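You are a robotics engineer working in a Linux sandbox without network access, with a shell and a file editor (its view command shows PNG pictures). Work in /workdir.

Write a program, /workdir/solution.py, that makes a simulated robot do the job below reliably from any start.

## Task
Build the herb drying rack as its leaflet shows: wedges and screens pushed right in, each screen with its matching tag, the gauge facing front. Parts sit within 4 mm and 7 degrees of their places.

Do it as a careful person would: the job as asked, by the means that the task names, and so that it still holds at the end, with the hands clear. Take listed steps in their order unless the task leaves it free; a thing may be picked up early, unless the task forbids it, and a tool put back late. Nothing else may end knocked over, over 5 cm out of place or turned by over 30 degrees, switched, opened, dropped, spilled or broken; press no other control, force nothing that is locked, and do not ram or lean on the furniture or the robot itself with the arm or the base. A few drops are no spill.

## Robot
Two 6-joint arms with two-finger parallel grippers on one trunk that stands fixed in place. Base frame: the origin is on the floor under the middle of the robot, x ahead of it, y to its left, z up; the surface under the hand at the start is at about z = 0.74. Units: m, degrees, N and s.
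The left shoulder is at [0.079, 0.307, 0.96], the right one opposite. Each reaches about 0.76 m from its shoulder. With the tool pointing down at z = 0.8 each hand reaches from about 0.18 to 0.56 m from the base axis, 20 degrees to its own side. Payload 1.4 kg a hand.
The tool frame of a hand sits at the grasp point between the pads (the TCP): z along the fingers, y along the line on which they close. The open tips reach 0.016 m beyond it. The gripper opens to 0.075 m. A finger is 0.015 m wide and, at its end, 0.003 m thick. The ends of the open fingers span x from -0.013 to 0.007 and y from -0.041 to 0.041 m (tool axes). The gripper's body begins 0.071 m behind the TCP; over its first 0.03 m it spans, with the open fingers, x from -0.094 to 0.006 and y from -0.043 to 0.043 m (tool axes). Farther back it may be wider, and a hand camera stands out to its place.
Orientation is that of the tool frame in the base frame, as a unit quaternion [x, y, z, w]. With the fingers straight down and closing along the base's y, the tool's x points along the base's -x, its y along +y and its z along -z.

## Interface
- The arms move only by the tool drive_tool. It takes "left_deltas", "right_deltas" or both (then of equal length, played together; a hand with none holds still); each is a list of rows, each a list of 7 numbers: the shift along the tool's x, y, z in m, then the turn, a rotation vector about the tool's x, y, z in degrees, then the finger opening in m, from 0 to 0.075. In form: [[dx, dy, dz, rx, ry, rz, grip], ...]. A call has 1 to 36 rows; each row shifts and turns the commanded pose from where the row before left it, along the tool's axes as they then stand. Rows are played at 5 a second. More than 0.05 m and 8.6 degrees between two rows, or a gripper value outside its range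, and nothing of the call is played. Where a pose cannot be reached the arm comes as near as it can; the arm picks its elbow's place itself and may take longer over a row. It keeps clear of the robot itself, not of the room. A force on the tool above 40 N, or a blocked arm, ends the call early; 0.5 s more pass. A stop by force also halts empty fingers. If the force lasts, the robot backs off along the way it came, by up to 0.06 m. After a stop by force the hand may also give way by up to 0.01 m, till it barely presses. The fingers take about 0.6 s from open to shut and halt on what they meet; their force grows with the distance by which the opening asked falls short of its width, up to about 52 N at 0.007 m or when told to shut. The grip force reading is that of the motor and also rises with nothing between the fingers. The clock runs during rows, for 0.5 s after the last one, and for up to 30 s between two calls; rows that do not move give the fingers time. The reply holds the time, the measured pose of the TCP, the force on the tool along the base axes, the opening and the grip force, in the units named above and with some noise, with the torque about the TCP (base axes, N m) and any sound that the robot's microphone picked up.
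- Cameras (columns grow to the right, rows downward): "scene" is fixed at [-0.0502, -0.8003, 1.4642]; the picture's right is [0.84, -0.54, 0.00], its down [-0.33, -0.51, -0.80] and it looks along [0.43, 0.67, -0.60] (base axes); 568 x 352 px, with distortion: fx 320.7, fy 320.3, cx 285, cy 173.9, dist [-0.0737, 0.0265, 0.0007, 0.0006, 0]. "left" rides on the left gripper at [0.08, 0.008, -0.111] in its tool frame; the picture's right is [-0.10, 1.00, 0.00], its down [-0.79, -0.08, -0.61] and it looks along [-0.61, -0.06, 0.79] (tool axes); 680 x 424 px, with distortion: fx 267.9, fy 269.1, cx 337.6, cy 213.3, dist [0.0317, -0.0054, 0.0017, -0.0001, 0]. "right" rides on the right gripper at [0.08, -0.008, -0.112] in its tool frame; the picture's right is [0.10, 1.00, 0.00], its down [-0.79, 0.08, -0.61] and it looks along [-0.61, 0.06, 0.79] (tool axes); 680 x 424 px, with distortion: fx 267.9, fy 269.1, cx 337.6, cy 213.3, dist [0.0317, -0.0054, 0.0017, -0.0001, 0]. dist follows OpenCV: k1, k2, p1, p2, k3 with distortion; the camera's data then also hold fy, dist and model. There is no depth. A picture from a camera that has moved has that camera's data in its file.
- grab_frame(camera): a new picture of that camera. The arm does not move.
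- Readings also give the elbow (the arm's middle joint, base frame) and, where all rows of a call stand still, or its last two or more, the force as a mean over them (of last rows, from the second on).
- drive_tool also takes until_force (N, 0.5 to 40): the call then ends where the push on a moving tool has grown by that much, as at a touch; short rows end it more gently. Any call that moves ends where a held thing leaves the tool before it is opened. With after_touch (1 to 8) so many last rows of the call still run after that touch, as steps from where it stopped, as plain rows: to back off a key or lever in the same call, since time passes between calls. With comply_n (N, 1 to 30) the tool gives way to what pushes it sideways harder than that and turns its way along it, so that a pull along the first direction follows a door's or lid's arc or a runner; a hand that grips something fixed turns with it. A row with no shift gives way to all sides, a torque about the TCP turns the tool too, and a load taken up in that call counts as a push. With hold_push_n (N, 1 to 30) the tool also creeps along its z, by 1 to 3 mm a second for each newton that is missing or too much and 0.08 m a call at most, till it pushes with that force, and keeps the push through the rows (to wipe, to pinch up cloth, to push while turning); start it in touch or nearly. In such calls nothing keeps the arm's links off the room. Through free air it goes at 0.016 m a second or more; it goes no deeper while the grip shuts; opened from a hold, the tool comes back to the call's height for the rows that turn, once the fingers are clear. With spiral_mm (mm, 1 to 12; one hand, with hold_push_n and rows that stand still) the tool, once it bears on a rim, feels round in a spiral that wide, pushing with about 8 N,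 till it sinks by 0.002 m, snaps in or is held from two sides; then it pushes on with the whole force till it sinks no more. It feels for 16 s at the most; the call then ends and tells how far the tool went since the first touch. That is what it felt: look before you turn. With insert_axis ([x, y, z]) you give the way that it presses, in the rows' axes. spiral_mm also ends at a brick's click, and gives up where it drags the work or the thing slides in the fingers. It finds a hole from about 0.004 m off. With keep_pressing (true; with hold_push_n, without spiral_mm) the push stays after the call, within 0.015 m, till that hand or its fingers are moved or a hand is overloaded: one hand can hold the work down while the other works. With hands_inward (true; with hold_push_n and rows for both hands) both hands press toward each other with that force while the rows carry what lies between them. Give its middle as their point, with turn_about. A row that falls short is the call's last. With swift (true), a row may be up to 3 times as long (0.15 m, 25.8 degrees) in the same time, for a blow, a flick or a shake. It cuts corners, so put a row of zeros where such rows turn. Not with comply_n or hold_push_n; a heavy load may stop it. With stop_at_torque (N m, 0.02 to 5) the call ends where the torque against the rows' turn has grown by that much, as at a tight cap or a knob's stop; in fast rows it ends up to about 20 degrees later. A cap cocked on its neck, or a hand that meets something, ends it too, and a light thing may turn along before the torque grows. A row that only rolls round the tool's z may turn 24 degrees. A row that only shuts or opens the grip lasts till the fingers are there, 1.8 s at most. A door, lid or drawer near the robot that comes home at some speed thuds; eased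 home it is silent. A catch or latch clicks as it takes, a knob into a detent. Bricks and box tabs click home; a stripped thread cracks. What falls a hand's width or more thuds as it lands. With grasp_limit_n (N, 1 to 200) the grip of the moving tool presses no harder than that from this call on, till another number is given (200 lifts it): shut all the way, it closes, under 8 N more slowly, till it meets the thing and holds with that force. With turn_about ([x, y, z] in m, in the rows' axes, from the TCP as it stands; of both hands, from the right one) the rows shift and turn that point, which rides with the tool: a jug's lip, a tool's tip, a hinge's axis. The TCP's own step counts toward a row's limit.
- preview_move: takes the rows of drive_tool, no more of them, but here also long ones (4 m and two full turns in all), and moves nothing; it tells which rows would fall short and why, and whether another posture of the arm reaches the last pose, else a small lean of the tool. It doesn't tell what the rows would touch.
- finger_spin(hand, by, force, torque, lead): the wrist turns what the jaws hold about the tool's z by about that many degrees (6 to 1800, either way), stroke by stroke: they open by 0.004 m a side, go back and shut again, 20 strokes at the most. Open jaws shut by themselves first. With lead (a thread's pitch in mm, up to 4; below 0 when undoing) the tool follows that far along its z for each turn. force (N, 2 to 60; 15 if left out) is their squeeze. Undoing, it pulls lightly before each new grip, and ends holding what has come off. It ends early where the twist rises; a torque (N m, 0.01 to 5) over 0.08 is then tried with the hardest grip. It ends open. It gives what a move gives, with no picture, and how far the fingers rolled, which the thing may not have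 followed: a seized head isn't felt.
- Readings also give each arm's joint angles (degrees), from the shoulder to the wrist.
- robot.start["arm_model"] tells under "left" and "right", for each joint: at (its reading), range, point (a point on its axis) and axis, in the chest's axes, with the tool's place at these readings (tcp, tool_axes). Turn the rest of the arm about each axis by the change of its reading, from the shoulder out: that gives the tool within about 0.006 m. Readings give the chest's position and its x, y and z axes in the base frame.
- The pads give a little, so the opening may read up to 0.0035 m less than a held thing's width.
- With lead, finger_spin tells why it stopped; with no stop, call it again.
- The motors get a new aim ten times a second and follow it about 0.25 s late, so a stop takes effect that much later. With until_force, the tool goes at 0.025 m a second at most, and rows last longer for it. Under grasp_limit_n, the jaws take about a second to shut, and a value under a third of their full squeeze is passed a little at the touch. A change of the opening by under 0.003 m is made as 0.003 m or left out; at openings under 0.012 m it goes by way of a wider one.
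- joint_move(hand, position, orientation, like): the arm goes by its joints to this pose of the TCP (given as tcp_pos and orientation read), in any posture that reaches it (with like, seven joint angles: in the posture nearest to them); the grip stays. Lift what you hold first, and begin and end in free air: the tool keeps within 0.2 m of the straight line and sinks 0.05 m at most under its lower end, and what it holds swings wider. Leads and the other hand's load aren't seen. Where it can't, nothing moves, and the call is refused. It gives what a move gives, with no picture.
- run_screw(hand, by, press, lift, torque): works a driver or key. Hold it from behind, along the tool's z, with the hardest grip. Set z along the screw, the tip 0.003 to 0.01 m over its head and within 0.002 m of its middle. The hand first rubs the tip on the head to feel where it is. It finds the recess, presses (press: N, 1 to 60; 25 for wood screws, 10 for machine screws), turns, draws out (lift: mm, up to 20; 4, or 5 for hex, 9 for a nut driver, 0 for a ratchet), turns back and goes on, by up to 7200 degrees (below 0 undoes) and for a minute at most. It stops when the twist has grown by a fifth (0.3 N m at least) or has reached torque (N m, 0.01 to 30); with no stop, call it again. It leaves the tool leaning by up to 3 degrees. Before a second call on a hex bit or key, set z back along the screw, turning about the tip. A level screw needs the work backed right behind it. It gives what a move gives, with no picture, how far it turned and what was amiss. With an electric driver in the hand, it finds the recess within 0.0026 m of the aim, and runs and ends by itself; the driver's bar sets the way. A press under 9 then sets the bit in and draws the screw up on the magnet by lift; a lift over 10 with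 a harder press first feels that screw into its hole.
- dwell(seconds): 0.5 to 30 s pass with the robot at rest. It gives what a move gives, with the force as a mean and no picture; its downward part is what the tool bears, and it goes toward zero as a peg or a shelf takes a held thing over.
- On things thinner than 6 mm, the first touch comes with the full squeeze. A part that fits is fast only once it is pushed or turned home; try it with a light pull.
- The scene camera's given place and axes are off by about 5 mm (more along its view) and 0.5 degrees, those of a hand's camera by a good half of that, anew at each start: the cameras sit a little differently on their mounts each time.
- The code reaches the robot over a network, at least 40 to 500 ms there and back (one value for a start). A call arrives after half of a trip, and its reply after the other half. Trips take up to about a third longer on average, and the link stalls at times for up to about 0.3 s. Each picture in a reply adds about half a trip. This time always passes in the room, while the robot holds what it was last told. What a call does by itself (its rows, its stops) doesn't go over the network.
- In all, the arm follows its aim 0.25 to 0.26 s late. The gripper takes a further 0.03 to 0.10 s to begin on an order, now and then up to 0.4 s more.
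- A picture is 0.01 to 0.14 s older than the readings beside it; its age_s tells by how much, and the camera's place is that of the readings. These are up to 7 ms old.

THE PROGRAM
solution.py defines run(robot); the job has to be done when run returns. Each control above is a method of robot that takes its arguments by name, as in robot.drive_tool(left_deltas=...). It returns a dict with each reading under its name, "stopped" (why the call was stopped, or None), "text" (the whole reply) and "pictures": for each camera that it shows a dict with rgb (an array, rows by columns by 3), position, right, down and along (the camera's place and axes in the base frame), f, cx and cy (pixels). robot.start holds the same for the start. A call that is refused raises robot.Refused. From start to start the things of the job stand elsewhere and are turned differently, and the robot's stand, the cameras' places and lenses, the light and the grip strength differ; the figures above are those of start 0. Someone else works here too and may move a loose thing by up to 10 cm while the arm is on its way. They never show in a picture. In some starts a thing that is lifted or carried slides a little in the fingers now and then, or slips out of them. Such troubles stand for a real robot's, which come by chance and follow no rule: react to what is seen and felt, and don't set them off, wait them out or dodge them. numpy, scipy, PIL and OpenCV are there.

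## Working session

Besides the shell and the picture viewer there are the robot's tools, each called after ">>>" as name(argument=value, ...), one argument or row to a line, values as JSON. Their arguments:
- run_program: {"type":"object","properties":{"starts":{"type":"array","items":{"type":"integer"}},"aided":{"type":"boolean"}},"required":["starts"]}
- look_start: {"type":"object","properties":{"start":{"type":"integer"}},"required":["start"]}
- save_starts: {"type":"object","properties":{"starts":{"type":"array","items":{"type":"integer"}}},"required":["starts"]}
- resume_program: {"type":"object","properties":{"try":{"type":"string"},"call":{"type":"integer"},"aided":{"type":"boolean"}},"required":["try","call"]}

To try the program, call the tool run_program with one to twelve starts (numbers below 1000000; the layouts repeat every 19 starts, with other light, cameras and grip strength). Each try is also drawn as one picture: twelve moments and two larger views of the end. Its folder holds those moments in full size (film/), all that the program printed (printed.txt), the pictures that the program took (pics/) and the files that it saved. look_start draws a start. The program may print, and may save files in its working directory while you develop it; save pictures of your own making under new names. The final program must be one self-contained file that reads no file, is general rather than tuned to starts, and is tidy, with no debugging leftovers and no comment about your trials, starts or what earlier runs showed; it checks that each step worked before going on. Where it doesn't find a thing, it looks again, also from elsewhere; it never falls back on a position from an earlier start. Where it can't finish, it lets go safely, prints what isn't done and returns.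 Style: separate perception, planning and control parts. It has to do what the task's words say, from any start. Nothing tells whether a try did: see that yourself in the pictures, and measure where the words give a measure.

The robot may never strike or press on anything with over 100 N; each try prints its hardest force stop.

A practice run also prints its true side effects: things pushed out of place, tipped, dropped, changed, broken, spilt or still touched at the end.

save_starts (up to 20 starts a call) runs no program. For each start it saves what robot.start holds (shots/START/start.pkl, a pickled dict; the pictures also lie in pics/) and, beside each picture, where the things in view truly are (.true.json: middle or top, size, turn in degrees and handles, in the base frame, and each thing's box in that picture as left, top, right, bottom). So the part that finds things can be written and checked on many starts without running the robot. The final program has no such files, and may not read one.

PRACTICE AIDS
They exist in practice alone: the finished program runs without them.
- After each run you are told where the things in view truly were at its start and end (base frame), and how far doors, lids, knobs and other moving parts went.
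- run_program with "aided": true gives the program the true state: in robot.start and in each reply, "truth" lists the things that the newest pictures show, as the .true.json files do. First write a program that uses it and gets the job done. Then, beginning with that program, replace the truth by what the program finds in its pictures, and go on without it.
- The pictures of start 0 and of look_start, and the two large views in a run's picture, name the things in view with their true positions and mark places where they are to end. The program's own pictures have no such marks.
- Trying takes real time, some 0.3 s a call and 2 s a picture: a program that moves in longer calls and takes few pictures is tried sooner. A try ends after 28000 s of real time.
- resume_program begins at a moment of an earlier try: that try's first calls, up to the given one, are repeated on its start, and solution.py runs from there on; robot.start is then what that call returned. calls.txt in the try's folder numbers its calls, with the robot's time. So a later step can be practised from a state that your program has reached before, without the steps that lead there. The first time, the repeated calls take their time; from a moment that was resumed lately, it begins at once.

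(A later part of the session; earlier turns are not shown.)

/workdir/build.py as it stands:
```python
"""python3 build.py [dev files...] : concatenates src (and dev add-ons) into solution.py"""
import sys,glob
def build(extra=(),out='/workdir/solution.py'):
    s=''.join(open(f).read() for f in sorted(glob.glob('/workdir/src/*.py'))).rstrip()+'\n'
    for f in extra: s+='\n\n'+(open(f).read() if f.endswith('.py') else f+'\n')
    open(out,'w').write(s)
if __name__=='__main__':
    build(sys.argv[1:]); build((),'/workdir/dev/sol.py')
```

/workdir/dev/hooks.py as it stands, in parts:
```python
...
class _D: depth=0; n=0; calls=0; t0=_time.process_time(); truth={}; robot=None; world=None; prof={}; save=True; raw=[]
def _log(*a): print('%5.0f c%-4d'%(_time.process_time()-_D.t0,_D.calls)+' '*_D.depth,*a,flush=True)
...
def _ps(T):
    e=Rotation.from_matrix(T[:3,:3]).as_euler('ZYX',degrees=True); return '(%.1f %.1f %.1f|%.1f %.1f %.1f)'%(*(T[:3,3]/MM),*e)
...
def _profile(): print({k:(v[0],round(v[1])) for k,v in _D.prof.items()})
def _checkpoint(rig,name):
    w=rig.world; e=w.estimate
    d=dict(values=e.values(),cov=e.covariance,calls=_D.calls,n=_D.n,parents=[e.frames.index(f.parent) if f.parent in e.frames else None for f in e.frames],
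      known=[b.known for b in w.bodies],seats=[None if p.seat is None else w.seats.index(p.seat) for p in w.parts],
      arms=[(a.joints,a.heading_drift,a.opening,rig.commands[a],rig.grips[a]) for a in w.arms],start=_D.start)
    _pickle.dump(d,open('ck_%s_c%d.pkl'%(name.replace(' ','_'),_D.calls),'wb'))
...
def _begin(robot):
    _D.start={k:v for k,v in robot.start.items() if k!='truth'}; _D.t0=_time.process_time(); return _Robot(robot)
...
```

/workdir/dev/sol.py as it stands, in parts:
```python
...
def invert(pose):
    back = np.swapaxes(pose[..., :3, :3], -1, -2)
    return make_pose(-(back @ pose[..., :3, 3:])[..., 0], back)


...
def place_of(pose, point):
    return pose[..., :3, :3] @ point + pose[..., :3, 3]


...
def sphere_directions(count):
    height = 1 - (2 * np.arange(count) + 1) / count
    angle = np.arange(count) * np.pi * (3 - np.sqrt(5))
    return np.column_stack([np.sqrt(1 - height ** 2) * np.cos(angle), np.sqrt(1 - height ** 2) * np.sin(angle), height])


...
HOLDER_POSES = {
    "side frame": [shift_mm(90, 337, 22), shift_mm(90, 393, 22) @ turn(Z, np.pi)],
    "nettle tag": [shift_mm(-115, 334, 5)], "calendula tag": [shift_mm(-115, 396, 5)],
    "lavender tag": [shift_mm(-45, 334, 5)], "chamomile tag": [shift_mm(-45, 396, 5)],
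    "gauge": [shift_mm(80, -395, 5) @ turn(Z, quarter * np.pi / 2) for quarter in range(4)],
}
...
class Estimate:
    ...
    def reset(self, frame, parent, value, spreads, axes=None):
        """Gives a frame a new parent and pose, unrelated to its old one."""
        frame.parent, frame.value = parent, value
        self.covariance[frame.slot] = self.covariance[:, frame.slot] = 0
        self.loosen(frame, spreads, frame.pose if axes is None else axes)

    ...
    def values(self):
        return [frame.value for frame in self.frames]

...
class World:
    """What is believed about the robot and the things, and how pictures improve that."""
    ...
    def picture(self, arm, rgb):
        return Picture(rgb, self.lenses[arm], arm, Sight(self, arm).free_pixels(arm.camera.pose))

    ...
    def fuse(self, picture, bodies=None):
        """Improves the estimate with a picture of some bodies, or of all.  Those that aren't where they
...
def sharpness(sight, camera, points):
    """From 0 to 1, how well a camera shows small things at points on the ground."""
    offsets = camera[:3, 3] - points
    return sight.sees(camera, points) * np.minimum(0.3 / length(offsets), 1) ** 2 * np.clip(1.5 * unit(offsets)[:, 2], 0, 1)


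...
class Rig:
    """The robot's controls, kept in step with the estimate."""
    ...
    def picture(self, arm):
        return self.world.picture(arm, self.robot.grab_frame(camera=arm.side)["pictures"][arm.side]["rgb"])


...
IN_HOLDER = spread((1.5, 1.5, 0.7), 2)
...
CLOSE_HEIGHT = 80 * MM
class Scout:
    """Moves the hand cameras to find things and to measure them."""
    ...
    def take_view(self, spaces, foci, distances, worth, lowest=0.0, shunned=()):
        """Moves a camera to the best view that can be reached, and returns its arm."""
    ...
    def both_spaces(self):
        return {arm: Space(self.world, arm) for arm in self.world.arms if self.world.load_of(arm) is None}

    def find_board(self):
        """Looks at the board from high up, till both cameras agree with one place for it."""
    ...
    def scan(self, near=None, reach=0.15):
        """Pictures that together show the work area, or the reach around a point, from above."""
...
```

View /workdir/v/a.png

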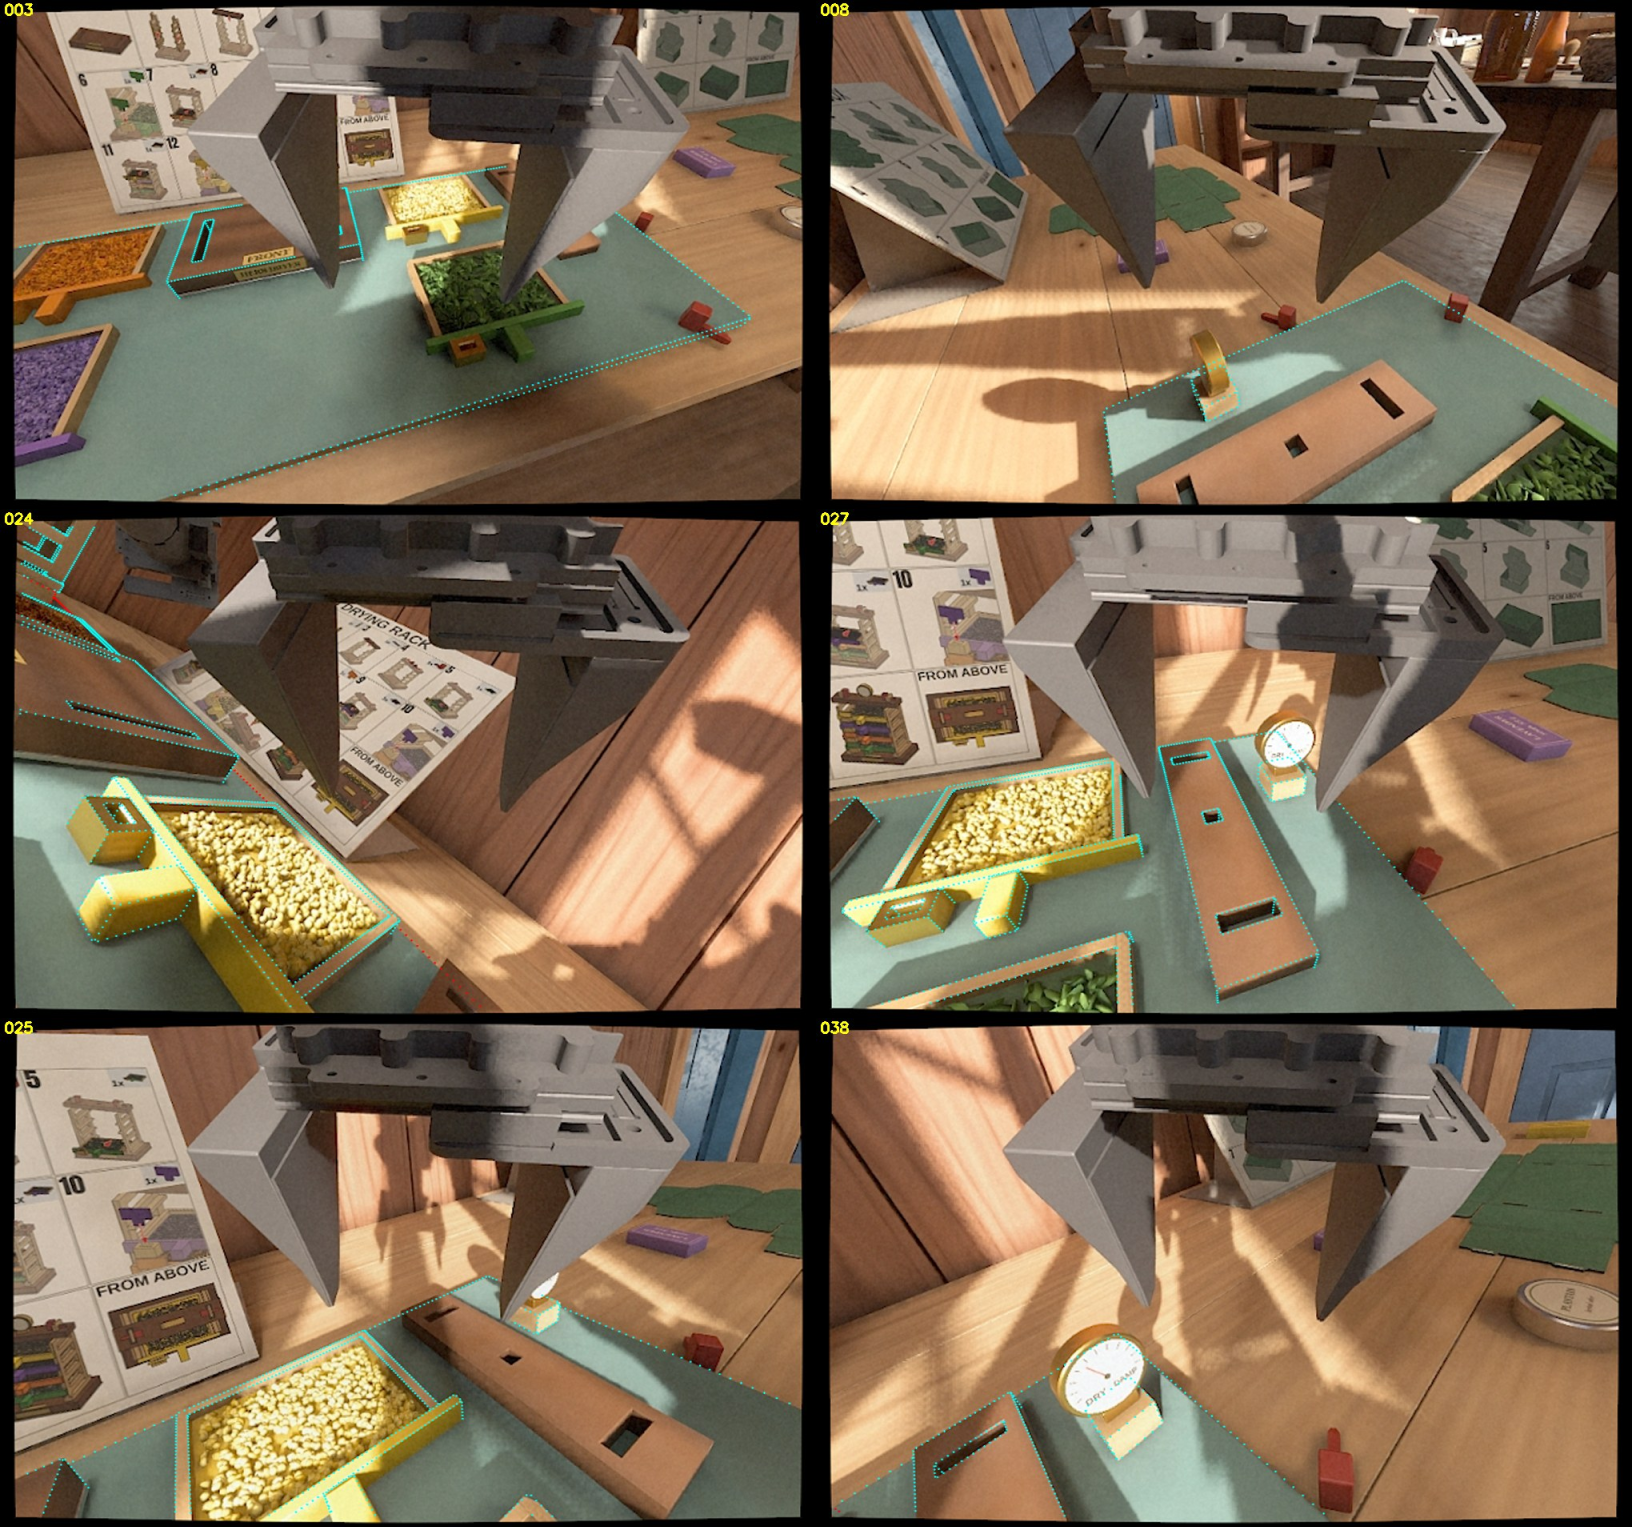

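```bash
cd /workdir && cat > dev/run_data.py <<'EOF'
def run(robot):
    robot=_begin(robot); world=World(robot.start); rig=Rig(robot,world); sc=Scout(rig); recs=[]; _D.save=False
    look=sc.look; tag=['scan']
    def look2(arm):
        rgb=robot.grab_frame(camera=arm.side)["pictures"][arm.side]["rgb"]
        p=world.picture(arm,rgb); p.matched=world.fuse(p)
        recs.append(dict(rgb=rgb,side=arm.side,pose=p.pose,free=p.free,matched=p.matched,tag=tag[0])); return p
    sc.look=look2
    try:
        sc.find_board(); del recs[:-2]
        for name, poses in HOLDER_POSES.items():
            parts = [part for part in world.parts if part.name == name]
            for part, pose in zip(parts, poses) if len(parts) == len(poses) else ():
                world.estimate.reset(part, None, pose, IN_HOLDER); part.known = True
        sc.scan()
        T={}
        for (n,c),v in sorted(_D.truth.items(),key=lambda kv:kv[0][1]):
            for t in v: T[n,tuple(np.round(np.array(t['centre'])/0.02))]=t
        for i,t in enumerate(T.values()):
            if t['name'] in('wedge key','humidity gauge'):
                p=place_of(world.robot.pose,np.array(t['centre'])); eyes=[]; tag[0]=t
                for _ in range(2 if t['name']=='wedge key' else 4):
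                    arm=sc.take_view(sc.both_spaces(),p,(0.15,0.21),lambda arm,sight:world.rng.uniform(.5,1)*sharpness(sight,arm.camera.pose,p+0.02*sphere_directions(20)).sum(),CLOSE_HEIGHT,eyes)
                    eyes.append(sc.look(arm).pose[:3,3])
    except Exception: _tb.print_exc(file=_sys.stdout)
    _pickle.dump(dict(recs=recs,truth=list(T.values())),open('recs.pkl','wb'))
    _checkpoint(rig,'survey'); _log('board',_ps(invert(world.robot.pose)),len(recs),sum(r['matched'] for r in recs)); _profile()
EOF
python3 build.py dev/hooks.py dev/run_data.py && python3 -c "import solution"
```

```text
(no output)
```

>>> run_program(
  starts=[1,3,4,5,7,8,9,11,15,16],
  aided=true,
)

```text
start 1: the program did not end by itself; ended at 56 s after 16 calls; force stops 0; side effects: none; picture: runs/008_start1/film.png
truly, at the start (base frame, m): side frame middle [0.495, 0.283, 0.872], turned -90.0 degrees; side frame middle [0.496, 0.231, 0.872], turned 90.0 degrees; top bar middle [0.398, -0.528, 0.76], turned 117.0 degrees; wedge key middle [0.217, -0.454, 0.747], turned -32.0 degrees; wedge key middle [0.279, -0.533, 0.764], turned 67.0 degrees; humidity gauge middle [0.486, -0.503, 0.788], turned -90.0 degrees; nettle screen middle [0.328, -0.313, 0.76], turned -90.0 degrees; nettle tag middle [0.291, 0.226, 0.771], turned -90.0 degrees; calendula screen middle [0.488, 0.097, 0.76], turned -90.0 degrees; calendula tag middle [0.29, 0.288, 0.771], turned -90.0 degrees; lavender screen middle [0.328, 0.097, 0.76], turned -90.0 degrees; lavender tag middle [0.361, 0.226, 0.771], turned -90.0 degrees; chamomile screen middle [0.488, -0.313, 0.76], turned -90.0 degrees; chamomile tag middle [0.36, 0.288, 0.771], turned -90.0 degrees; teal work board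 middle [0.406, -0.108, 0.757], turned -90.0 degrees; rack base middle [0.481, -0.108, 0.765], turned -90.0 degrees
truly, at the end (base frame, m): side frame middle [0.495, 0.283, 0.872], turned -90.0 degrees; side frame middle [0.496, 0.231, 0.872], turned 90.0 degrees; top bar middle [0.398, -0.528, 0.76], turned 117.0 degrees; wedge key middle [0.217, -0.454, 0.747], turned -32.0 degrees; wedge key middle [0.279, -0.533, 0.764], turned 67.0 degrees; humidity gauge middle [0.486, -0.503, 0.788], turned -90.0 degrees; nettle screen middle [0.328, -0.313, 0.76], turned -90.0 degrees; nettle tag middle [0.291, 0.226, 0.771], turned -90.0 degrees; calendula screen middle [0.488, 0.097, 0.76], turned -90.0 degrees; calendula tag middle [0.29, 0.288, 0.771], turned -90.0 degrees; lavender screen middle [0.328, 0.097, 0.76], turned -90.0 degrees; lavender tag middle [0.361, 0.226, 0.771], turned -90.0 degrees; chamomile screen middle [0.488, -0.313, 0.76], turned -90.0 degrees; chamomile tag middle [0.36, 0.288, 0.771], turned -90.0 degrees; rack base middle [0.481, -0.108, 0.765], turned -90.0 degrees; teal work board middle [0.406, -0.108, 0.757], turned -90.0 degrees
    0 c0    find_board 
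    3 c3     pic 1 left OK worb 0.84/0.4/1348 racb 0.86/0.5/577
    6 c4     pic 2 right OK worb 0.89/0.4/1514 racb 0.92/0.6/574
    6 c4    scan 
   12 c6     pic 3 left OK worb 1.17/0.3/1960 sidf 0.74/0.6/1788 sidf 0.66/0.8/1535
   18 c8     pic 4 right OK worb 1.15/0.3/845 racb 0.97/0.8/587 sidf 0.77/0.9/973 sidf 0.39/0.7/840 chat -0.09/-0.4/20
   20 c10    pic 5 right OK worb 1.02/0.2/1737 sidf 0.70/0.9/1291 sidf 0.43/0.7/1017 lavt 0.39/-0.6/72
   36 c12    pic 6 left OK worb 1.10/0.4/1394 sidf 0.51/0.9/934 sidf 0.52/0.7/602
   38 c14    pic 7 right OK worb 1.25/0.6/916
   39 c16    pic 8 right OK worb 0.90/0.3/842 racb 1.03/0.7/1010

start 3: the program did not end by itself; ended at 64 s after 18 calls; force stops 0; side effects: none; picture: runs/008_start3/film.png
truly, at the start (base frame, m): side frame middle [0.584, 0.355, 0.872], turned -90.0 degrees; side frame middle [0.584, 0.303, 0.872], turned 90.0 degrees; top bar middle [0.546, -0.366, 0.76], turned 0.0 degrees; wedge key middle [0.474, -0.067, 0.764], turned 81.0 degrees; wedge key middle [0.474, -0.452, 0.764], turned 31.0 degrees; humidity gauge middle [0.577, -0.431, 0.788], turned -90.0 degrees; nettle screen middle [0.419, -0.184, 0.76], turned -1.0 degrees; nettle tag middle [0.379, 0.298, 0.771], turned -90.0 degrees; calendula screen middle [0.577, 0.169, 0.76], turned -90.0 degrees; calendula tag middle [0.379, 0.36, 0.771], turned -90.0 degrees; lavender screen middle [0.417, 0.169, 0.76], turned -90.0 degrees; lavender tag middle [0.449, 0.298, 0.771], turned -90.0 degrees; chamomile screen middle [0.578, -0.241, 0.76], turned -90.0 degrees; chamomile tag middle [0.449, 0.36, 0.771], turned -90.0 degrees; plantain salve tin middle [0.423, -0.667, 0.749], turned -90.0 degrees;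 teal work board middle [0.495, -0.036, 0.757], turned -90.0 degrees
truly, at the end (base frame, m): side frame middle [0.584, 0.355, 0.872], turned -90.0 degrees; side frame middle [0.584, 0.303, 0.872], turned 90.0 degrees; top bar middle [0.546, -0.366, 0.76], turned 0.0 degrees; wedge key middle [0.474, -0.067, 0.764], turned 81.0 degrees; wedge key middle [0.474, -0.452, 0.764], turned 31.0 degrees; humidity gauge middle [0.577, -0.431, 0.788], turned -90.0 degrees; nettle screen middle [0.419, -0.184, 0.76], turned -1.0 degrees; nettle tag middle [0.379, 0.298, 0.771], turned -90.0 degrees; calendula screen middle [0.577, 0.169, 0.76], turned -90.0 degrees; calendula tag middle [0.379, 0.36, 0.771], turned -90.0 degrees; lavender screen middle [0.417, 0.169, 0.76], turned -90.0 degrees; lavender tag middle [0.449, 0.298, 0.771], turned -90.0 degrees; chamomile screen middle [0.578, -0.241, 0.76], turned -90.0 degrees; chamomile tag middle [0.449, 0.36, 0.771], turned -90.0 degrees; rack base middle [0.57, -0.036, 0.765], turned -90.0 degrees; teal work board middle [0.495, -0.036, 0.757], turned -90.0 degrees
    0 c0    find_board 
    4 c3     pic 1 left OK worb 0.83/0.4/2492
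    7 c4     pic 2 right OK worb 0.72/0.4/1996 racb 0.76/0.4/477
    7 c4    scan 
    8 c6     pic 3 right OK worb 0.98/0.2/1715 racb 0.88/0.5/505
   10 c8     pic 4 left OK worb 1.29/0.4/861 racb 1.22/0.7/775
   12 c10    pic 5 right OK worb 1.24/0.2/774
   17 c12    pic 6 left OK worb 1.07/0.6/1405 racb 1.23/0.6/490 sidf 0.68/1.0/542
   24 c14    pic 7 right OK worb 0.71/0.0/1104 racb 0.87/0.3/420 sidf 0.63/0.9/918 sidf 0.52/0.7/540 lavt 0.43/-0.6/55
   26 c16    pic 8 left OK worb 1.00/0.1/1833

start 4: the program ran to its end; ended at 115 s after 34 calls; force stops 0; side effects: none; picture: runs/008_start4/film.png
truly, at the start (base frame, m): side frame middle [0.575, 0.399, 0.872], turned -92.0 degrees; side frame middle [0.573, 0.347, 0.872], turned 88.0 degrees; top bar middle [0.359, -0.396, 0.76], turned -172.0 degrees; wedge key middle [0.338, -0.034, 0.764], turned 64.0 degrees; wedge key middle [0.578, -0.452, 0.747], turned 8.0 degrees; humidity gauge middle [0.542, -0.3, 0.783], turned -14.0 degrees; nettle screen middle [0.386, -0.19, 0.76], turned -92.0 degrees; nettle tag middle [0.368, 0.35, 0.771], turned -92.0 degrees; calendula screen middle [0.561, 0.214, 0.76], turned -92.0 degrees; calendula tag middle [0.37, 0.412, 0.771], turned -92.0 degrees; lavender screen middle [0.384, 0.212, 0.76], turned -119.0 degrees; lavender tag middle [0.438, 0.347, 0.771], turned -92.0 degrees; chamomile screen middle [0.546, -0.196, 0.76], turned -92.0 degrees; chamomile tag middle [0.44, 0.409, 0.771], turned -92.0 degrees; plantain salve tin middle [0.373, -0.616, 0.749], turned -92.0 degrees; wrapped soap middle [0.532, -0.651, 0.749], turned -8.0 degrees
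truly, at the end (base frame, m): side frame middle [0.575, 0.399, 0.872], turned -92.0 degrees; side frame middle [0.573, 0.347, 0.872], turned 88.0 degrees; top bar middle [0.359, -0.396, 0.76], turned -172.0 degrees; wedge key middle [0.338, -0.034, 0.764], turned 64.0 degrees; wedge key middle [0.578, -0.452, 0.747], turned 8.0 degrees; humidity gauge middle [0.542, -0.3, 0.783], turned -14.0 degrees; nettle screen middle [0.386, -0.19, 0.76], turned -92.0 degrees; calendula screen middle [0.561, 0.214, 0.76], turned -92.0 degrees; calendula tag middle [0.37, 0.412, 0.771], turned -92.0 degrees; lavender screen middle [0.384, 0.212, 0.76], turned -119.0 degrees; chamomile screen middle [0.546, -0.196, 0.76], turned -92.0 degrees; chamomile tag middle [0.44, 0.409, 0.771], turned -92.0 degrees; teal work board middle [0.471, 0.012, 0.757], turned -92.0 degrees; rack base middle [0.546, 0.009, 0.765], turned -92.0 degrees; herb drying rack leaflet middle [0.814, -0.089, 0.873], turned -83.0 degrees; wrapped soap middle [0.532, -0.651, 0.749], turned -8.0 degrees
    0 c0    find_board 
    4 c3     pic 1 left OK worb 0.85/0.2/2522 racb 1.02/0.5/432
    7 c4     pic 2 right OK worb 0.88/0.2/1806 racb 0.97/0.4/465
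    7 c4    scan 
   12 c6     pic 3 left OK worb 1.08/0.2/2200
   15 c8     pic 4 right OK worb 1.30/0.2/1806 nett 0.48/-0.6/75 lavt 0.53/-0.7/70
   17 c10    pic 5 right OK worb 0.82/0.3/802
   18 c12    pic 6 left OK worb 0.94/0.6/1196 racb 0.91/0.4/693 sidf 0.64/1.0/1904 sidf 0.48/0.7/1256
   19 c14    pic 7 right OK worb 0.82/-0.2/1481
   34 c16    pic 8 left OK worb 1.27/-0.2/745 racb 1.23/0.8/1019
   35 c18    pic 9 left OK worb 1.02/0.1/1349 racb 0.13/0.6/481
   36 c20   pic 10 right OK worb 0.96/0.1/1273 racb 1.21/0.5/444
   37 c22   pic 11 right OK worb 1.03/-0.2/1858
   38 c24   pic 12 right OK worb 0.67/0.2/428
   39 c26   pic 13 right OK worb 0.85/-0.0/1163 racb 0.75/0.7/499 sidf 0.86/0.7/872
   40 c28   pic 14 right OK worb 1.24/0.5/917
   41 c30   pic 15 right OK worb 1.07/0.0/491 lavt 0.43/-0.9/48
   42 c32   pic 16 right OK worb 1.02/0.3/929
   42 c34   pic 17 right OK worb 1.10/0.2/595
   42 c34   board (470.1 10.2 752.0|-1.5 -0.0 0.0) 17 17
{'plan_path': (17, 2), 'picture': (17, 2), 'fuse': (17, 33), 'find_board': (1, 7), 'ranked_views': (15, 5), 'scan': (1, 28)}

start 5: the program ran to its end; ended at 106 s after 34 calls; force stops 0; side effects: none; picture: runs/008_start5/film.png
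truly, at the start (base frame, m): side frame middle [0.612, 0.294, 0.872], turned -92.0 degrees; side frame middle [0.61, 0.242, 0.872], turned 88.0 degrees; top bar middle [0.544, -0.425, 0.76], turned -2.0 degrees; wedge key middle [0.337, -0.438, 0.764], turned 148.0 degrees; wedge key middle [0.382, -0.556, 0.747], turned 165.0 degrees; humidity gauge middle [0.571, -0.491, 0.788], turned -92.0 degrees; nettle screen middle [0.421, -0.295, 0.76], turned -92.0 degrees; nettle tag middle [0.405, 0.245, 0.771], turned -92.0 degrees; calendula screen middle [0.597, 0.109, 0.76], turned -92.0 degrees; calendula tag middle [0.408, 0.307, 0.771], turned -92.0 degrees; lavender screen middle [0.437, 0.115, 0.76], turned -92.0 degrees; lavender tag middle [0.475, 0.243, 0.771], turned -92.0 degrees; chamomile screen middle [0.581, -0.301, 0.76], turned -92.0 degrees; plantain salve tin middle [0.407, -0.72, 0.749], turned -92.0 degrees
truly, at the end (base frame, m): side frame middle [0.612, 0.294, 0.872], turned -92.0 degrees; side frame middle [0.61, 0.242, 0.872], turned 88.0 degrees; top bar middle [0.544, -0.425, 0.76], turned -2.0 degrees; wedge key middle [0.337, -0.438, 0.764], turned 148.0 degrees; wedge key middle [0.382, -0.556, 0.747], turned 165.0 degrees; humidity gauge middle [0.571, -0.491, 0.788], turned -92.0 degrees; nettle screen middle [0.421, -0.295, 0.76], turned -92.0 degrees; calendula screen middle [0.597, 0.109, 0.76], turned -92.0 degrees; lavender screen middle [0.437, 0.115, 0.76], turned -92.0 degrees; lavender tag middle [0.475, 0.243, 0.771], turned -92.0 degrees; chamomile screen middle [0.581, -0.301, 0.76], turned -92.0 degrees; teal work board middle [0.507, -0.093, 0.757], turned -92.0 degrees; rack base middle [0.582, -0.096, 0.765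], turned -92.0 degrees; wrapped soap middle [0.565, -0.756, 0.749], turned -8.0 degrees; herb drying rack leaflet middle [0.836, -0.208, 0.873], turned -79.0 degrees; plantain salve tin middle [0.407, -0.72, 0.749], turned -92.0 degrees
    0 c0    find_board 
    4 c3     pic 1 left OK worb 0.88/0.1/2275 racb 0.83/0.5/424
    7 c4     pic 2 right OK worb 0.72/0.2/2402
    7 c4    scan 
    9 c6     pic 3 right OK worb 0.91/0.2/1526 racb 1.04/0.4/521
   18 c8     pic 4 left OK worb 1.12/-0.1/2383 sidf 0.74/0.2/527 sidf 0.12/-0.4/326
   20 c10    pic 5 right OK worb 0.97/-0.2/672
   22 c12    pic 6 left OK worb 1.03/0.3/1894 racb 0.96/0.6/467 sidf 0.60/0.8/464
   36 c14    pic 7 right OK worb 1.35/0.3/633 racb 0.97/0.6/903
   39 c16    pic 8 left OK worb 1.21/0.3/1010 sidf 0.92/0.4/2543 sidf 0.85/0.7/1260
   40 c18    pic 9 right OK worb 1.16/0.0/880
   41 c20   pic 10 right OK worb 0.80/0.3/1105 racb 0.96/0.6/429
   41 c22   pic 11 right OK worb 1.05/-0.0/1175
   42 c24   pic 12 right OK worb 0.99/0.4/563
   43 c26   pic 13 right OK worb 0.91/0.2/636
   43 c28   pic 14 right OK worb 0.95/-0.5/802
   44 c30   pic 15 right OK worb 0.63/-0.3/955
   45 c32   pic 16 right OK worb 1.10/0.8/811
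   45 c34   pic 17 right OK worb 1.11/0.5/701
   45 c34   board (507.1 -99.4 752.4|-3.1 -0.0 -0.0) 17 17
{'plan_path': (17, 2), 'picture': (17, 2), 'fuse': (17, 25), 'find_board': (1, 7), 'ranked_views': (15, 17), 'scan': (1, 32)}

start 7: the program ran to its end; ended at 102 s after 34 calls; force stops 0; side effects: none; picture: runs/008_start7/film.png
truly, at the start (base frame, m): side frame middle [0.522, 0.252, 0.872], turned -91.0 degrees; side frame middle [0.522, 0.2, 0.872], turned 89.0 degrees; top bar middle [0.475, -0.469, 0.76], turned -1.0 degrees; wedge key middle [0.332, -0.211, 0.764], turned 18.0 degrees; wedge key middle [0.541, -0.531, 0.764], turned -153.0 degrees; humidity gauge middle [0.334, -0.581, 0.758], turned -13.0 degrees; nettle screen middle [0.335, -0.342, 0.76], turned -165.0 degrees; nettle tag middle [0.317, 0.197, 0.771], turned -91.0 degrees; calendula screen middle [0.513, 0.066, 0.76], turned -91.0 degrees; calendula tag middle [0.317, 0.259, 0.771], turned -91.0 degrees; lavender screen middle [0.353, 0.068, 0.76], turned -91.0 degrees; lavender tag middle [0.387, 0.196, 0.771], turned -91.0 degrees; chamomile screen middle [0.508, -0.344, 0.76], turned -91.0 degrees; chamomile tag middle [0.387, 0.258, 0.771], turned -91.0 degrees; teal work board middle [0.428, -0.138, 0.757], turned -91.0 degrees; rack base middle [0.503, -0.139, 0.765], turned -91.0 degrees
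truly, at the end (base frame, m): side frame middle [0.522, 0.252, 0.872], turned -91.0 degrees; side frame middle [0.522, 0.2, 0.872], turned 89.0 degrees; top bar middle [0.475, -0.469, 0.76], turned -1.0 degrees; wedge key middle [0.332, -0.211, 0.764], turned 18.0 degrees; wedge key middle [0.541, -0.531, 0.764], turned -153.0 degrees; humidity gauge middle [0.334, -0.581, 0.758], turned -13.0 degrees; nettle screen middle [0.335, -0.342, 0.76], turned -165.0 degrees; nettle tag middle [0.317, 0.197, 0.771], turned -91.0 degrees; calendula screen middle [0.513, 0.066, 0.76], turned -91.0 degrees; calendula tag middle [0.317, 0.259, 0.771], turned -91.0 degrees; lavender screen middle [0.353, 0.068, 0.76], turned -91.0 degrees; lavender tag middle [0.387, 0.196, 0.771], turned -91.0 degrees; chamomile screen middle [0.508, -0.344, 0.76], turned -91.0 degrees; chamomile tag middle [0.387, 0.258, 0.771], turned -91.0 degrees; wrapped soap middle [0.506, -0.799, 0.749], turned -7.0 degrees; teal work board middle [0.428, -0.138, 0.757], turned -91.0 degrees
    0 c0    find_board 
    3 c3     pic 1 left OK worb 0.82/0.2/2114 racb 0.90/0.7/510
    6 c4     pic 2 right OK worb 0.93/0.3/1866 racb 1.03/0.6/587
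    6 c4    scan 
   13 c6     pic 3 left OK worb 1.17/0.3/1881 racb 0.91/0.7/425 sidf -0.08/0.7/2001 sidf 0.85/0.9/1388
   14 c8     pic 4 right OK worb 0.99/0.3/771 racb 1.11/0.5/732
   16 c10    pic 5 right OK worb 1.32/0.1/881
   17 c12    pic 6 left OK worb 0.91/0.3/1997 sidf 0.52/1.0/422
   19 c14    pic 7 right OK worb 0.96/0.4/1372
   23 c16    pic 8 right OK worb 1.40/0.5/977 racb 1.24/-0.2/1070 sidf 0.12/0.8/1348 sidf 0.65/0.9/690
   25 c18    pic 9 left OK worb 1.17/0.1/1753 sidf 0.26/0.0/20 sidf 0.80/0.9/581 lavt 0.32/-0.3/109
   26 c20   pic 10 right OK racb 1.08/0.5/530
   27 c22   pic 11 right OK worb 0.82/0.1/796 racb 0.99/0.7/717
   28 c24   pic 12 right OK worb 1.30/-1.0/805
   29 c26   pic 13 right OK worb 1.31/-0.3/752 racb 1.04/0.8/580
   41 c28   pic 14 right OK worb 0.97/-0.3/690
   42 c30   pic 15 right OK worb 1.40/0.6/650
   42 c32   pic 16 right OK worb 1.24/-0.5/793
   44 c34   pic 17 right OK worb 0.80/0.1/1385
   44 c34   board (421.1 -135.4 752.3|0.2 0.0 -0.0) 17 17
{'plan_path': (17, 13), 'picture': (17, 2), 'fuse': (17, 23), 'find_board': (1, 6), 'ranked_views': (15, 5), 'scan': (1, 20)}

start 8: the program ran to its end; ended at 130 s after 34 calls; force stops 0; side effects: none; picture: runs/008_start8/film.png
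truly, at the start (base frame, m): side frame middle [0.604, 0.313, 0.872], turned -95.0 degrees; side frame middle [0.599, 0.262, 0.872], turned 85.0 degrees; top bar middle [0.498, -0.401, 0.76], turned -5.0 degrees; wedge key middle [0.303, -0.446, 0.764], turned 130.0 degrees; wedge key middle [0.633, -0.442, 0.747], turned -90.0 degrees; humidity gauge middle [0.526, -0.514, 0.771], turned -101.0 degrees; nettle screen middle [0.382, -0.265, 0.76], turned -95.0 degrees; nettle tag middle [0.395, 0.276, 0.771], turned -95.0 degrees; calendula screen middle [0.579, 0.129, 0.76], turned -95.0 degrees; calendula tag middle [0.401, 0.337, 0.771], turned -95.0 degrees; lavender screen middle [0.42, 0.144, 0.76], turned -95.0 degrees; chamomile screen middle [0.542, -0.279, 0.76], turned -95.0 degrees; chamomile tag middle [0.47, 0.331, 0.771], turned -95.0 degrees; plantain salve tin middle [0.346, -0.689, 0.749], turned -95.0 degrees; wrapped soap middle [0.502, -0.733, 0.749], turned -11.0 degrees
truly, at the end (base frame, m): side frame middle [0.604, 0.313, 0.872], turned -95.0 degrees; side frame middle [0.599, 0.262, 0.872], turned 85.0 degrees; top bar middle [0.498, -0.401, 0.76], turned -5.0 degrees; wedge key middle [0.303, -0.446, 0.764], turned 130.0 degrees; wedge key middle [0.633, -0.442, 0.747], turned -90.0 degrees; humidity gauge middle [0.497, -0.534, 0.747], turned -66.0 degrees; nettle screen middle [0.382, -0.265, 0.76], turned -95.0 degrees; nettle tag middle [0.395, 0.276, 0.771], turned -95.0 degrees; calendula screen middle [0.579, 0.129, 0.76], turned -95.0 degrees; lavender screen middle [0.42, 0.144, 0.76], turned -95.0 degrees; lavender tag middle [0.465, 0.269, 0.771], turned -95.0 degrees; chamomile screen middle [0.542, -0.279, 0.76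], turned -95.0 degrees; wrapped soap middle [0.502, -0.733, 0.749], turned -11.0 degrees; plantain salve tin middle [0.346, -0.689, 0.749], turned -95.0 degrees; teal work board middle [0.479, -0.068, 0.757], turned -95.0 degrees; rack base middle [0.553, -0.075, 0.765], turned -95.0 degrees
    0 c0    find_board 
    4 c3     pic 1 left OK worb 0.87/0.2/2322 racb 0.84/0.5/453
    7 c4     pic 2 right OK worb 0.79/0.2/2256 racb 0.87/0.5/417
    7 c4    scan 
    8 c6     pic 3 right OK worb 0.93/0.2/1951 sidf 0.60/0.9/636
   14 c8     pic 4 left OK worb 1.06/0.5/1194 racb 1.02/0.5/811 sidf 0.63/1.0/716 sidf -0.07/0.9/1000
   17 c10    pic 5 right OK worb 1.18/0.3/729
   24 c12    pic 6 left OK worb 1.06/0.3/1898 sidf 0.42/0.3/612 sidf -0.06/-0.2/1368
   47 c14    pic 7 right OK worb 1.12/0.0/942 racb 0.72/0.4/492 sidf 0.06/0.3/70
   50 c16    pic 8 left OK worb 1.14/0.6/1136 sidf 0.80/0.6/2021 sidf -0.23/0.9/1637
   51 c18    pic 9 right OK worb 1.25/0.2/889 racb 1.04/0.5/1133
   52 c20   pic 10 right OK worb 1.19/0.2/1422 sidf -0.01/0.1/13
   53 c22   pic 11 right OK worb 1.27/0.1/791
   54 c24   pic 12 right UNMATCHED 
   55 c26   pic 13 right OK 
   55 c28   pic 14 right OK worb 0.92/-0.6/951
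   56 c30   pic 15 right OK worb 1.37/0.6/627
   57 c32   pic 16 right OK worb 0.84/0.2/1185 nett 0.28/-0.6/30
   58 c34   pic 17 right OK worb 1.23/0.4/870
   58 c34   board (475.5 -68.9 752.2|-5.8 -0.0 -0.0) 17 16
{'plan_path': (18, 22), 'picture': (17, 1), 'fuse': (17, 30), 'find_board': (1, 7), 'ranked_views': (15, 4), 'scan': (1, 44)}

start 9: the program ran to its end; ended at 121 s after 34 calls; force stops 0; side effects: none; picture: runs/008_start9/film.png
truly, at the start (base frame, m): side frame middle [0.612, 0.331, 0.872], turned -96.0 degrees; side frame middle [0.607, 0.28, 0.872], turned 84.0 degrees; top bar middle [0.497, -0.381, 0.76], turned -6.0 degrees; wedge key middle [0.373, -0.429, 0.764], turned -172.0 degrees; wedge key middle [0.317, -0.476, 0.759], turned 94.0 degrees; humidity gauge middle [0.512, -0.474, 0.783], turned -112.0 degrees; nettle screen middle [0.383, -0.244, 0.76], turned -96.0 degrees; nettle tag middle [0.402, 0.296, 0.771], turned -96.0 degrees; calendula screen middle [0.585, 0.147, 0.76], turned -96.0 degrees; calendula tag middle [0.409, 0.358, 0.771], turned -96.0 degrees; lavender screen middle [0.426, 0.164, 0.76], turned -96.0 degrees; lavender tag middle [0.472, 0.289, 0.771], turned -96.0 degrees; chamomile screen middle [0.542, -0.26, 0.76], turned -96.0 degrees; chamomile tag middle [0.478, 0.351, 0.771], turned -96.0 degrees; teal work board middle [0.481, -0.048, 0.757], turned -96.0 degrees; rack base middle [0.556, -0.056, 0.765], turned -96.0 degrees
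truly, at the end (base frame, m): side frame middle [0.612, 0.331, 0.872], turned -96.0 degrees; side frame middle [0.607, 0.28, 0.872], turned 84.0 degrees; top bar middle [0.497, -0.381, 0.76], turned -6.0 degrees; wedge key middle [0.373, -0.429, 0.764], turned -172.0 degrees; wedge key middle [0.317, -0.476, 0.759], turned 94.0 degrees; humidity gauge middle [0.512, -0.474, 0.783], turned -112.0 degrees; nettle screen middle [0.383, -0.244, 0.76], turned -96.0 degrees; nettle tag middle [0.402, 0.296, 0.771], turned -96.0 degrees; calendula screen middle [0.585, 0.147, 0.76], turned -96.0 degrees; calendula tag middle [0.409, 0.358, 0.771], turned -96.0 degrees; lavender screen middle [0.426, 0.164, 0.76], turned -96.0 degrees; lavender tag middle [0.472, 0.289, 0.771], turned -96.0 degrees; chamomile screen middle [0.542, -0.26, 0.76], turned -96.0 degrees; chamomile tag middle [0.478, 0.351, 0.771], turned -96.0 degrees; wrapped soap middle [0.497, -0.714, 0.749], turned -12.0 degrees; plantain salve tin middle [0.341, -0.667, 0.749], turned -96.0 degrees
    0 c0    find_board 
    4 c3     pic 1 left OK worb 0.96/0.2/2255 racb 0.83/0.5/468
    8 c4     pic 2 right OK worb 0.82/0.2/2106
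    8 c4    scan 
   10 c6     pic 3 right OK worb 1.06/0.2/2092 sidf 0.83/0.9/1299 sidf 0.27/0.5/725
   16 c8     pic 4 left OK worb 1.04/-0.0/2307 sidf 0.41/-0.2/253
   28 c10    pic 5 right OK worb 0.88/0.2/741 racb 0.79/0.6/711
   31 c12    pic 6 left OK worb 0.90/-0.2/747 racb 0.81/0.6/740 sidf 1.06/0.5/805
   33 c14    pic 7 right OK worb 1.11/0.1/777 racb 1.06/0.6/503
   35 c16    pic 8 left OK worb 1.13/0.4/1789 racb 0.71/0.3/401
   36 c18    pic 9 right OK worb 1.10/0.3/1148
   37 c20   pic 10 right OK worb 0.67/0.0/1108 sidf 0.95/0.8/432
   39 c22   pic 11 right OK worb 1.06/0.1/1620 nett 0.39/-0.6/47 calt 0.06/0.4/36 lavt 0.52/-0.7/44
   39 c24   pic 12 right OK worb 1.47/0.6/500
   40 c26   pic 13 right OK worb 0.93/-0.3/932
   41 c28   pic 14 right OK worb 0.78/-0.1/1074
   42 c30   pic 15 right OK worb 0.82/-0.2/1050 racb 0.84/0.7/555 sidf 0.92/0.8/1305 sidf 0.90/0.6/677
   43 c32   pic 16 right OK worb 1.23/0.6/749
   43 c34   pic 17 right OK worb 1.26/0.0/842
   43 c34   board (479.2 -51.4 752.3|-6.3 0.0 -0.0) 17 17
{'plan_path': (17, 2), 'picture': (17, 1), 'fuse': (17, 25), 'find_board': (1, 8), 'ranked_views': (15, 5), 'scan': (1, 29)}

start 11: the program ran to its end; ended at 123 s after 36 calls; force stops 0; side effects: none; picture: runs/008_start11/film.png
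truly, at the start (base frame, m): side frame middle [0.519, 0.322, 0.872], turned -87.0 degrees; side frame middle [0.522, 0.27, 0.872], turned 93.0 degrees; top bar middle [0.521, -0.4, 0.76], turned 3.0 degrees; wedge key middle [0.349, -0.086, 0.764], turned 144.0 degrees; wedge key middle [0.483, -0.516, 0.747], turned -176.0 degrees; humidity gauge middle [0.56, -0.496, 0.783], turned -62.0 degrees; nettle screen middle [0.386, -0.283, 0.76], turned -87.0 degrees; nettle tag middle [0.318, 0.253, 0.771], turned -87.0 degrees; calendula screen middle [0.539, 0.149, 0.76], turned -74.0 degrees; calendula tag middle [0.314, 0.315, 0.771], turned -87.0 degrees; lavender screen middle [0.362, 0.126, 0.76], turned -87.0 degrees; lavender tag middle [0.387, 0.257, 0.771], turned -87.0 degrees; chamomile screen middle [0.546, -0.273, 0.76], turned -87.0 degrees; chamomile tag middle [0.384, 0.319, 0.771], turned -87.0 degrees; teal work board middle [0.452, -0.074, 0.757], turned -87.0 degrees; rack base middle [0.527, -0.069, 0.765], turned -87.0 degrees
truly, at the end (base frame, m): side frame middle [0.519, 0.322, 0.872], turned -87.0 degrees; side frame middle [0.522, 0.27, 0.872], turned 93.0 degrees; top bar middle [0.521, -0.4, 0.76], turned 3.0 degrees; wedge key middle [0.349, -0.086, 0.764], turned 144.0 degrees; wedge key middle [0.483, -0.516, 0.747], turned -176.0 degrees; humidity gauge middle [0.56, -0.496, 0.783], turned -62.0 degrees; nettle screen middle [0.386, -0.283, 0.76], turned -87.0 degrees; calendula screen middle [0.539, 0.149, 0.76], turned -74.0 degrees; lavender screen middle [0.362, 0.126, 0.76], turned -87.0 degrees; chamomile screen middle [0.546, -0.273, 0.76], turned -87.0 degrees; teal work board middle [0.452, -0.074, 0.757], turned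 -87.0 degrees; rack base middle [0.527, -0.069, 0.765], turned -87.0 degrees; wrapped soap middle [0.576, -0.728, 0.749], turned -3.0 degrees; plantain salve tin middle [0.414, -0.707, 0.749], turned -87.0 degrees; herb drying rack leaflet middle [0.766, -0.141, 0.873], turned -84.0 degrees
    0 c0    find_board 
    4 c3     pic 1 left OK worb 0.74/0.2/2149 racb 0.84/0.6/493
    7 c4     pic 2 right OK worb 0.92/0.3/1394 racb 1.01/0.6/548
    7 c4    scan 
   11 c6     pic 3 right OK worb 0.95/0.3/1943 racb 1.06/0.5/445 sidf 0.13/0.2/41
   17 c8     pic 4 left OK worb 0.90/0.3/1123 sidf -0.11/0.0/29 nett 0.52/-0.6/109
   30 c10    pic 5 right OK worb 1.31/0.2/507 racb 0.93/0.6/792
   32 c12    pic 6 right OK worb 1.25/0.3/1526 racb 1.00/0.6/419 sidf 0.74/0.9/891 sidf 0.31/0.7/887 nett 0.62/-0.7/91
   38 c14    pic 7 left OK worb 0.89/0.1/2010 sidf 0.28/0.0/41
   40 c16    pic 8 left OK worb 1.01/0.6/1269 racb 1.02/0.9/506 sidf 0.56/0.9/1418 sidf 0.27/0.9/902
   41 c18    pic 9 right OK worb 1.08/0.3/1148
   42 c20    pic 10 right OK worb 1.07/-0.1/774
   43 c22   pic 11 left OK worb 0.76/0.1/402 racb 0.64/0.6/540
   44 c24   pic 12 right OK worb 1.20/0.2/1102 nett 0.42/-0.3/102
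   45 c26   pic 13 right OK worb 1.11/0.4/733
   46 c28   pic 14 right OK worb 0.72/-0.4/997
   46 c30   pic 15 right OK worb 1.07/0.2/735
   48 c32   pic 16 right OK worb 1.42/0.6/783
   48 c34   pic 17 right OK worb 0.67/-0.2/969
   49 c36   pic 18 right OK worb 0.64/0.2/1460
   49 c36   board (466.1 -68.5 751.4|4.0 -0.0 0.0) 18 18
{'plan_path': (18, 1), 'picture': (18, 14), 'fuse': (18, 28), 'find_board': (1, 7), 'ranked_views': (16, 5), 'scan': (1, 35)}

start 15: the program ran to its end; ended at 120 s after 34 calls; force stops 0; side effects: none; picture: runs/008_start15/film.png
truly, at the start (base frame, m): side frame middle [0.494, 0.367, 0.872], turned -90.0 degrees; side frame middle [0.493, 0.315, 0.872], turned 90.0 degrees; top bar middle [0.357, -0.456, 0.76], turned -82.0 degrees; wedge key middle [0.264, -0.427, 0.764], turned 171.0 degrees; humidity gauge middle [0.48, -0.419, 0.788], turned -90.0 degrees; nettle screen middle [0.323, -0.228, 0.76], turned -90.0 degrees; nettle tag middle [0.288, 0.311, 0.771], turned -90.0 degrees; calendula screen middle [0.485, 0.181, 0.76], turned -90.0 degrees; calendula tag middle [0.289, 0.373, 0.771], turned -90.0 degrees; lavender screen middle [0.325, 0.182, 0.76], turned -90.0 degrees; lavender tag middle [0.358, 0.311, 0.771], turned -90.0 degrees; chamomile screen middle [0.483, -0.229, 0.76], turned -90.0 degrees; chamomile tag middle [0.359, 0.373, 0.771], turned -90.0 degrees; teal work board middle [0.402, -0.023, 0.757], turned -90.0 degrees; rack base middle [0.477, -0.024, 0.765], turned -90.0 degrees
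truly, at the end (base frame, m): side frame middle [0.494, 0.367, 0.872], turned -90.0 degrees; side frame middle [0.493, 0.315, 0.872], turned 90.0 degrees; top bar middle [0.357, -0.456, 0.76], turned -82.0 degrees; wedge key middle [0.198, -0.336, 0.747], turned 74.0 degrees; wedge key middle [0.264, -0.427, 0.764], turned 171.0 degrees; humidity gauge middle [0.48, -0.419, 0.788], turned -90.0 degrees; nettle screen middle [0.323, -0.228, 0.76], turned -90.0 degrees; nettle tag middle [0.288, 0.311, 0.771], turned -90.0 degrees; calendula screen middle [0.485, 0.181, 0.76], turned -90.0 degrees; calendula tag middle [0.289, 0.373, 0.771], turned -90.0 degrees; lavender screen middle [0.325, 0.182, 0.76], turned -90.0 degrees; lavender tag middle [0.358, 0.311, 0.771], turned -90.0 degrees; chamomile screen middle [0.483, -0.229, 0.76], turned -90.0 degrees; chamomile tag middle [0.359, 0.373, 0.771], turned -90.0 degrees; teal work board middle [0.402, -0.023, 0.757], turned -90.0 degrees; rack base middle [0.477, -0.024, 0.765], turned -90.0 degrees
    0 c0    find_board 
    3 c3     pic 1 left OK worb 0.83/0.3/1421 racb 0.66/0.6/597
    5 c4     pic 2 right OK worb 0.67/0.3/1147 racb 0.68/0.6/565
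    5 c4    scan 
   11 c6     pic 3 left OK worb 0.98/0.2/2190 sidf 0.61/0.7/979
   17 c8     pic 4 right OK worb 1.03/0.4/1481 sidf 0.74/1.0/811 sidf 0.24/0.5/763 nett 0.59/-0.8/94 lavt 0.45/-0.7/77
   20 c10    pic 5 right OK worb 1.05/0.7/1213 racb 0.87/0.6/515
   44 c12    pic 6 left OK worb 1.14/0.2/808 racb 0.89/0.6/1141 sidf 0.82/0.9/1271 sidf 0.17/-0.2/443
   46 c14    pic 7 left OK worb 1.10/0.3/1619 sidf 1.01/-0.4/1243
   47 c16    pic 8 right OK worb 0.60/0.6/740
   49 c18    pic 9 left OK worb 1.29/0.5/717 racb 0.94/0.8/474
   50 c20   pic 10 right OK worb 1.07/0.2/1200 racb 0.65/0.6/569 sidf 0.54/0.8/482
   50 c22   pic 11 right OK worb 0.91/0.5/804
   52 c24   pic 12 right OK worb 0.97/0.2/810 chat 0.24/-0.7/20
   52 c26   pic 13 right OK worb 0.72/0.5/886
   53 c28   pic 14 right OK worb 0.97/0.5/662
   54 c30   pic 15 right OK worb 0.82/0.5/766
   54 c32   pic 16 right OK worb 1.15/0.5/877
   55 c34   pic 17 right OK worb 0.86/0.3/1265
   55 c34   board (401.7 -25.7 752.1|-0.5 0.0 -0.0) 17 17
{'plan_path': (17, 2), 'picture': (17, 24), 'fuse': (17, 23), 'find_board': (1, 5), 'ranked_views': (16, 5), 'scan': (1, 43)}

start 16: the program ran to its end; ended at 109 s after 34 calls; force stops 0; side effects: none; picture: runs/008_start16/film.png
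truly, at the start (base frame, m): side frame middle [0.448, 0.349, 0.872], turned -84.0 degrees; side frame middle [0.453, 0.297, 0.872], turned 96.0 degrees; top bar middle [0.483, -0.372, 0.76], turned 6.0 degrees; wedge key middle [0.454, -0.453, 0.764], turned 48.0 degrees; wedge key middle [0.405, -0.438, 0.764], turned 126.0 degrees; humidity gauge middle [0.519, -0.434, 0.788], turned -84.0 degrees; nettle screen middle [0.332, -0.267, 0.76], turned -179.0 degrees; nettle tag middle [0.25, 0.271, 0.771], turned -84.0 degrees; calendula screen middle [0.459, 0.163, 0.76], turned -84.0 degrees; calendula tag middle [0.243, 0.333, 0.771], turned -84.0 degrees; lavender screen middle [0.3, 0.147, 0.76], turned -84.0 degrees; lavender tag middle [0.319, 0.278, 0.771], turned -84.0 degrees; chamomile screen middle [0.507, -0.235, 0.76], turned 1.0 degrees; chamomile tag middle [0.313, 0.34, 0.771], turned -84.0 degrees; teal work board middle [0.399, -0.049, 0.757], turned -84.0 degrees; rack base middle [0.473, -0.041, 0.765], turned -84.0 degrees
truly, at the end (base frame, m): side frame middle [0.448, 0.349, 0.872], turned -84.0 degrees; side frame middle [0.453, 0.297, 0.872], turned 96.0 degrees; top bar middle [0.483, -0.372, 0.76], turned 6.0 degrees; wedge key middle [0.454, -0.453, 0.764], turned 48.0 degrees; wedge key middle [0.405, -0.438, 0.764], turned 126.0 degrees; humidity gauge middle [0.52, -0.434, 0.788], turned -84.0 degrees; nettle screen middle [0.332, -0.267, 0.76], turned -179.0 degrees; calendula screen middle [0.459, 0.163, 0.76], turned -84.0 degrees; lavender screen middle [0.3, 0.147, 0.76], turned -84.0 degrees; lavender tag middle [0.319, 0.278, 0.771], turned -84.0 degrees; chamomile screen middle [0.507, -0.235, 0.76], turned 1.0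 degrees; rack base middle [0.473, -0.041, 0.765], turned -84.0 degrees; teal work board middle [0.399, -0.049, 0.757], turned -84.0 degrees; herb drying rack leaflet middle [0.719, -0.128, 0.873], turned -77.0 degrees
    0 c0    find_board 
    4 c3     pic 1 left OK worb 0.70/0.2/1347 racb 0.89/0.6/609
    6 c4     pic 2 right OK worb 0.81/0.2/1013 racb 0.95/0.6/575
    6 c4    scan 
    8 c6     pic 3 left OK worb 1.09/0.2/995 racb 0.84/0.5/776 sidf 0.80/0.9/2140 sidf 0.54/0.7/756
   10 c8     pic 4 right OK worb 0.97/0.1/1981 sidf 0.82/0.7/540
   12 c10    pic 5 right OK worb 0.89/-0.1/1479
   17 c12    pic 6 left OK worb 1.23/0.3/2132 sidf 0.60/0.1/1913
   19 c14    pic 7 left OK worb 1.29/0.2/643 racb 1.00/0.4/1061
   21 c16    pic 8 right OK worb 1.01/0.1/789 racb 0.95/0.4/739
   22 c18    pic 9 left OK worb 1.29/0.4/581 racb 1.39/0.8/486
   23 c20   pic 10 right OK worb 1.13/-0.6/659
   24 c22   pic 11 right OK worb 0.64/-0.1/913 racb 0.97/0.6/607 sidf -0.05/0.2/27
   25 c24   pic 12 right OK worb 0.77/0.1/1330
   36 c26   pic 13 right OK worb 1.38/-0.3/872
   37 c28   pic 14 right OK worb 0.86/-0.4/925
   38 c30   pic 15 right OK worb 1.11/0.8/840
   39 c32   pic 16 right OK worb 0.95/-0.2/755
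   40 c34   pic 17 right OK worb 0.89/0.3/1229
   40 c34   board (394.4 -46.8 752.0|6.1 -0.0 -0.0) 17 17
{'plan_path': (17, 1), 'picture': (17, 2), 'fuse': (17, 20), 'find_board': (1, 6), 'ranked_views': (15, 6), 'scan': (1, 16)}
```

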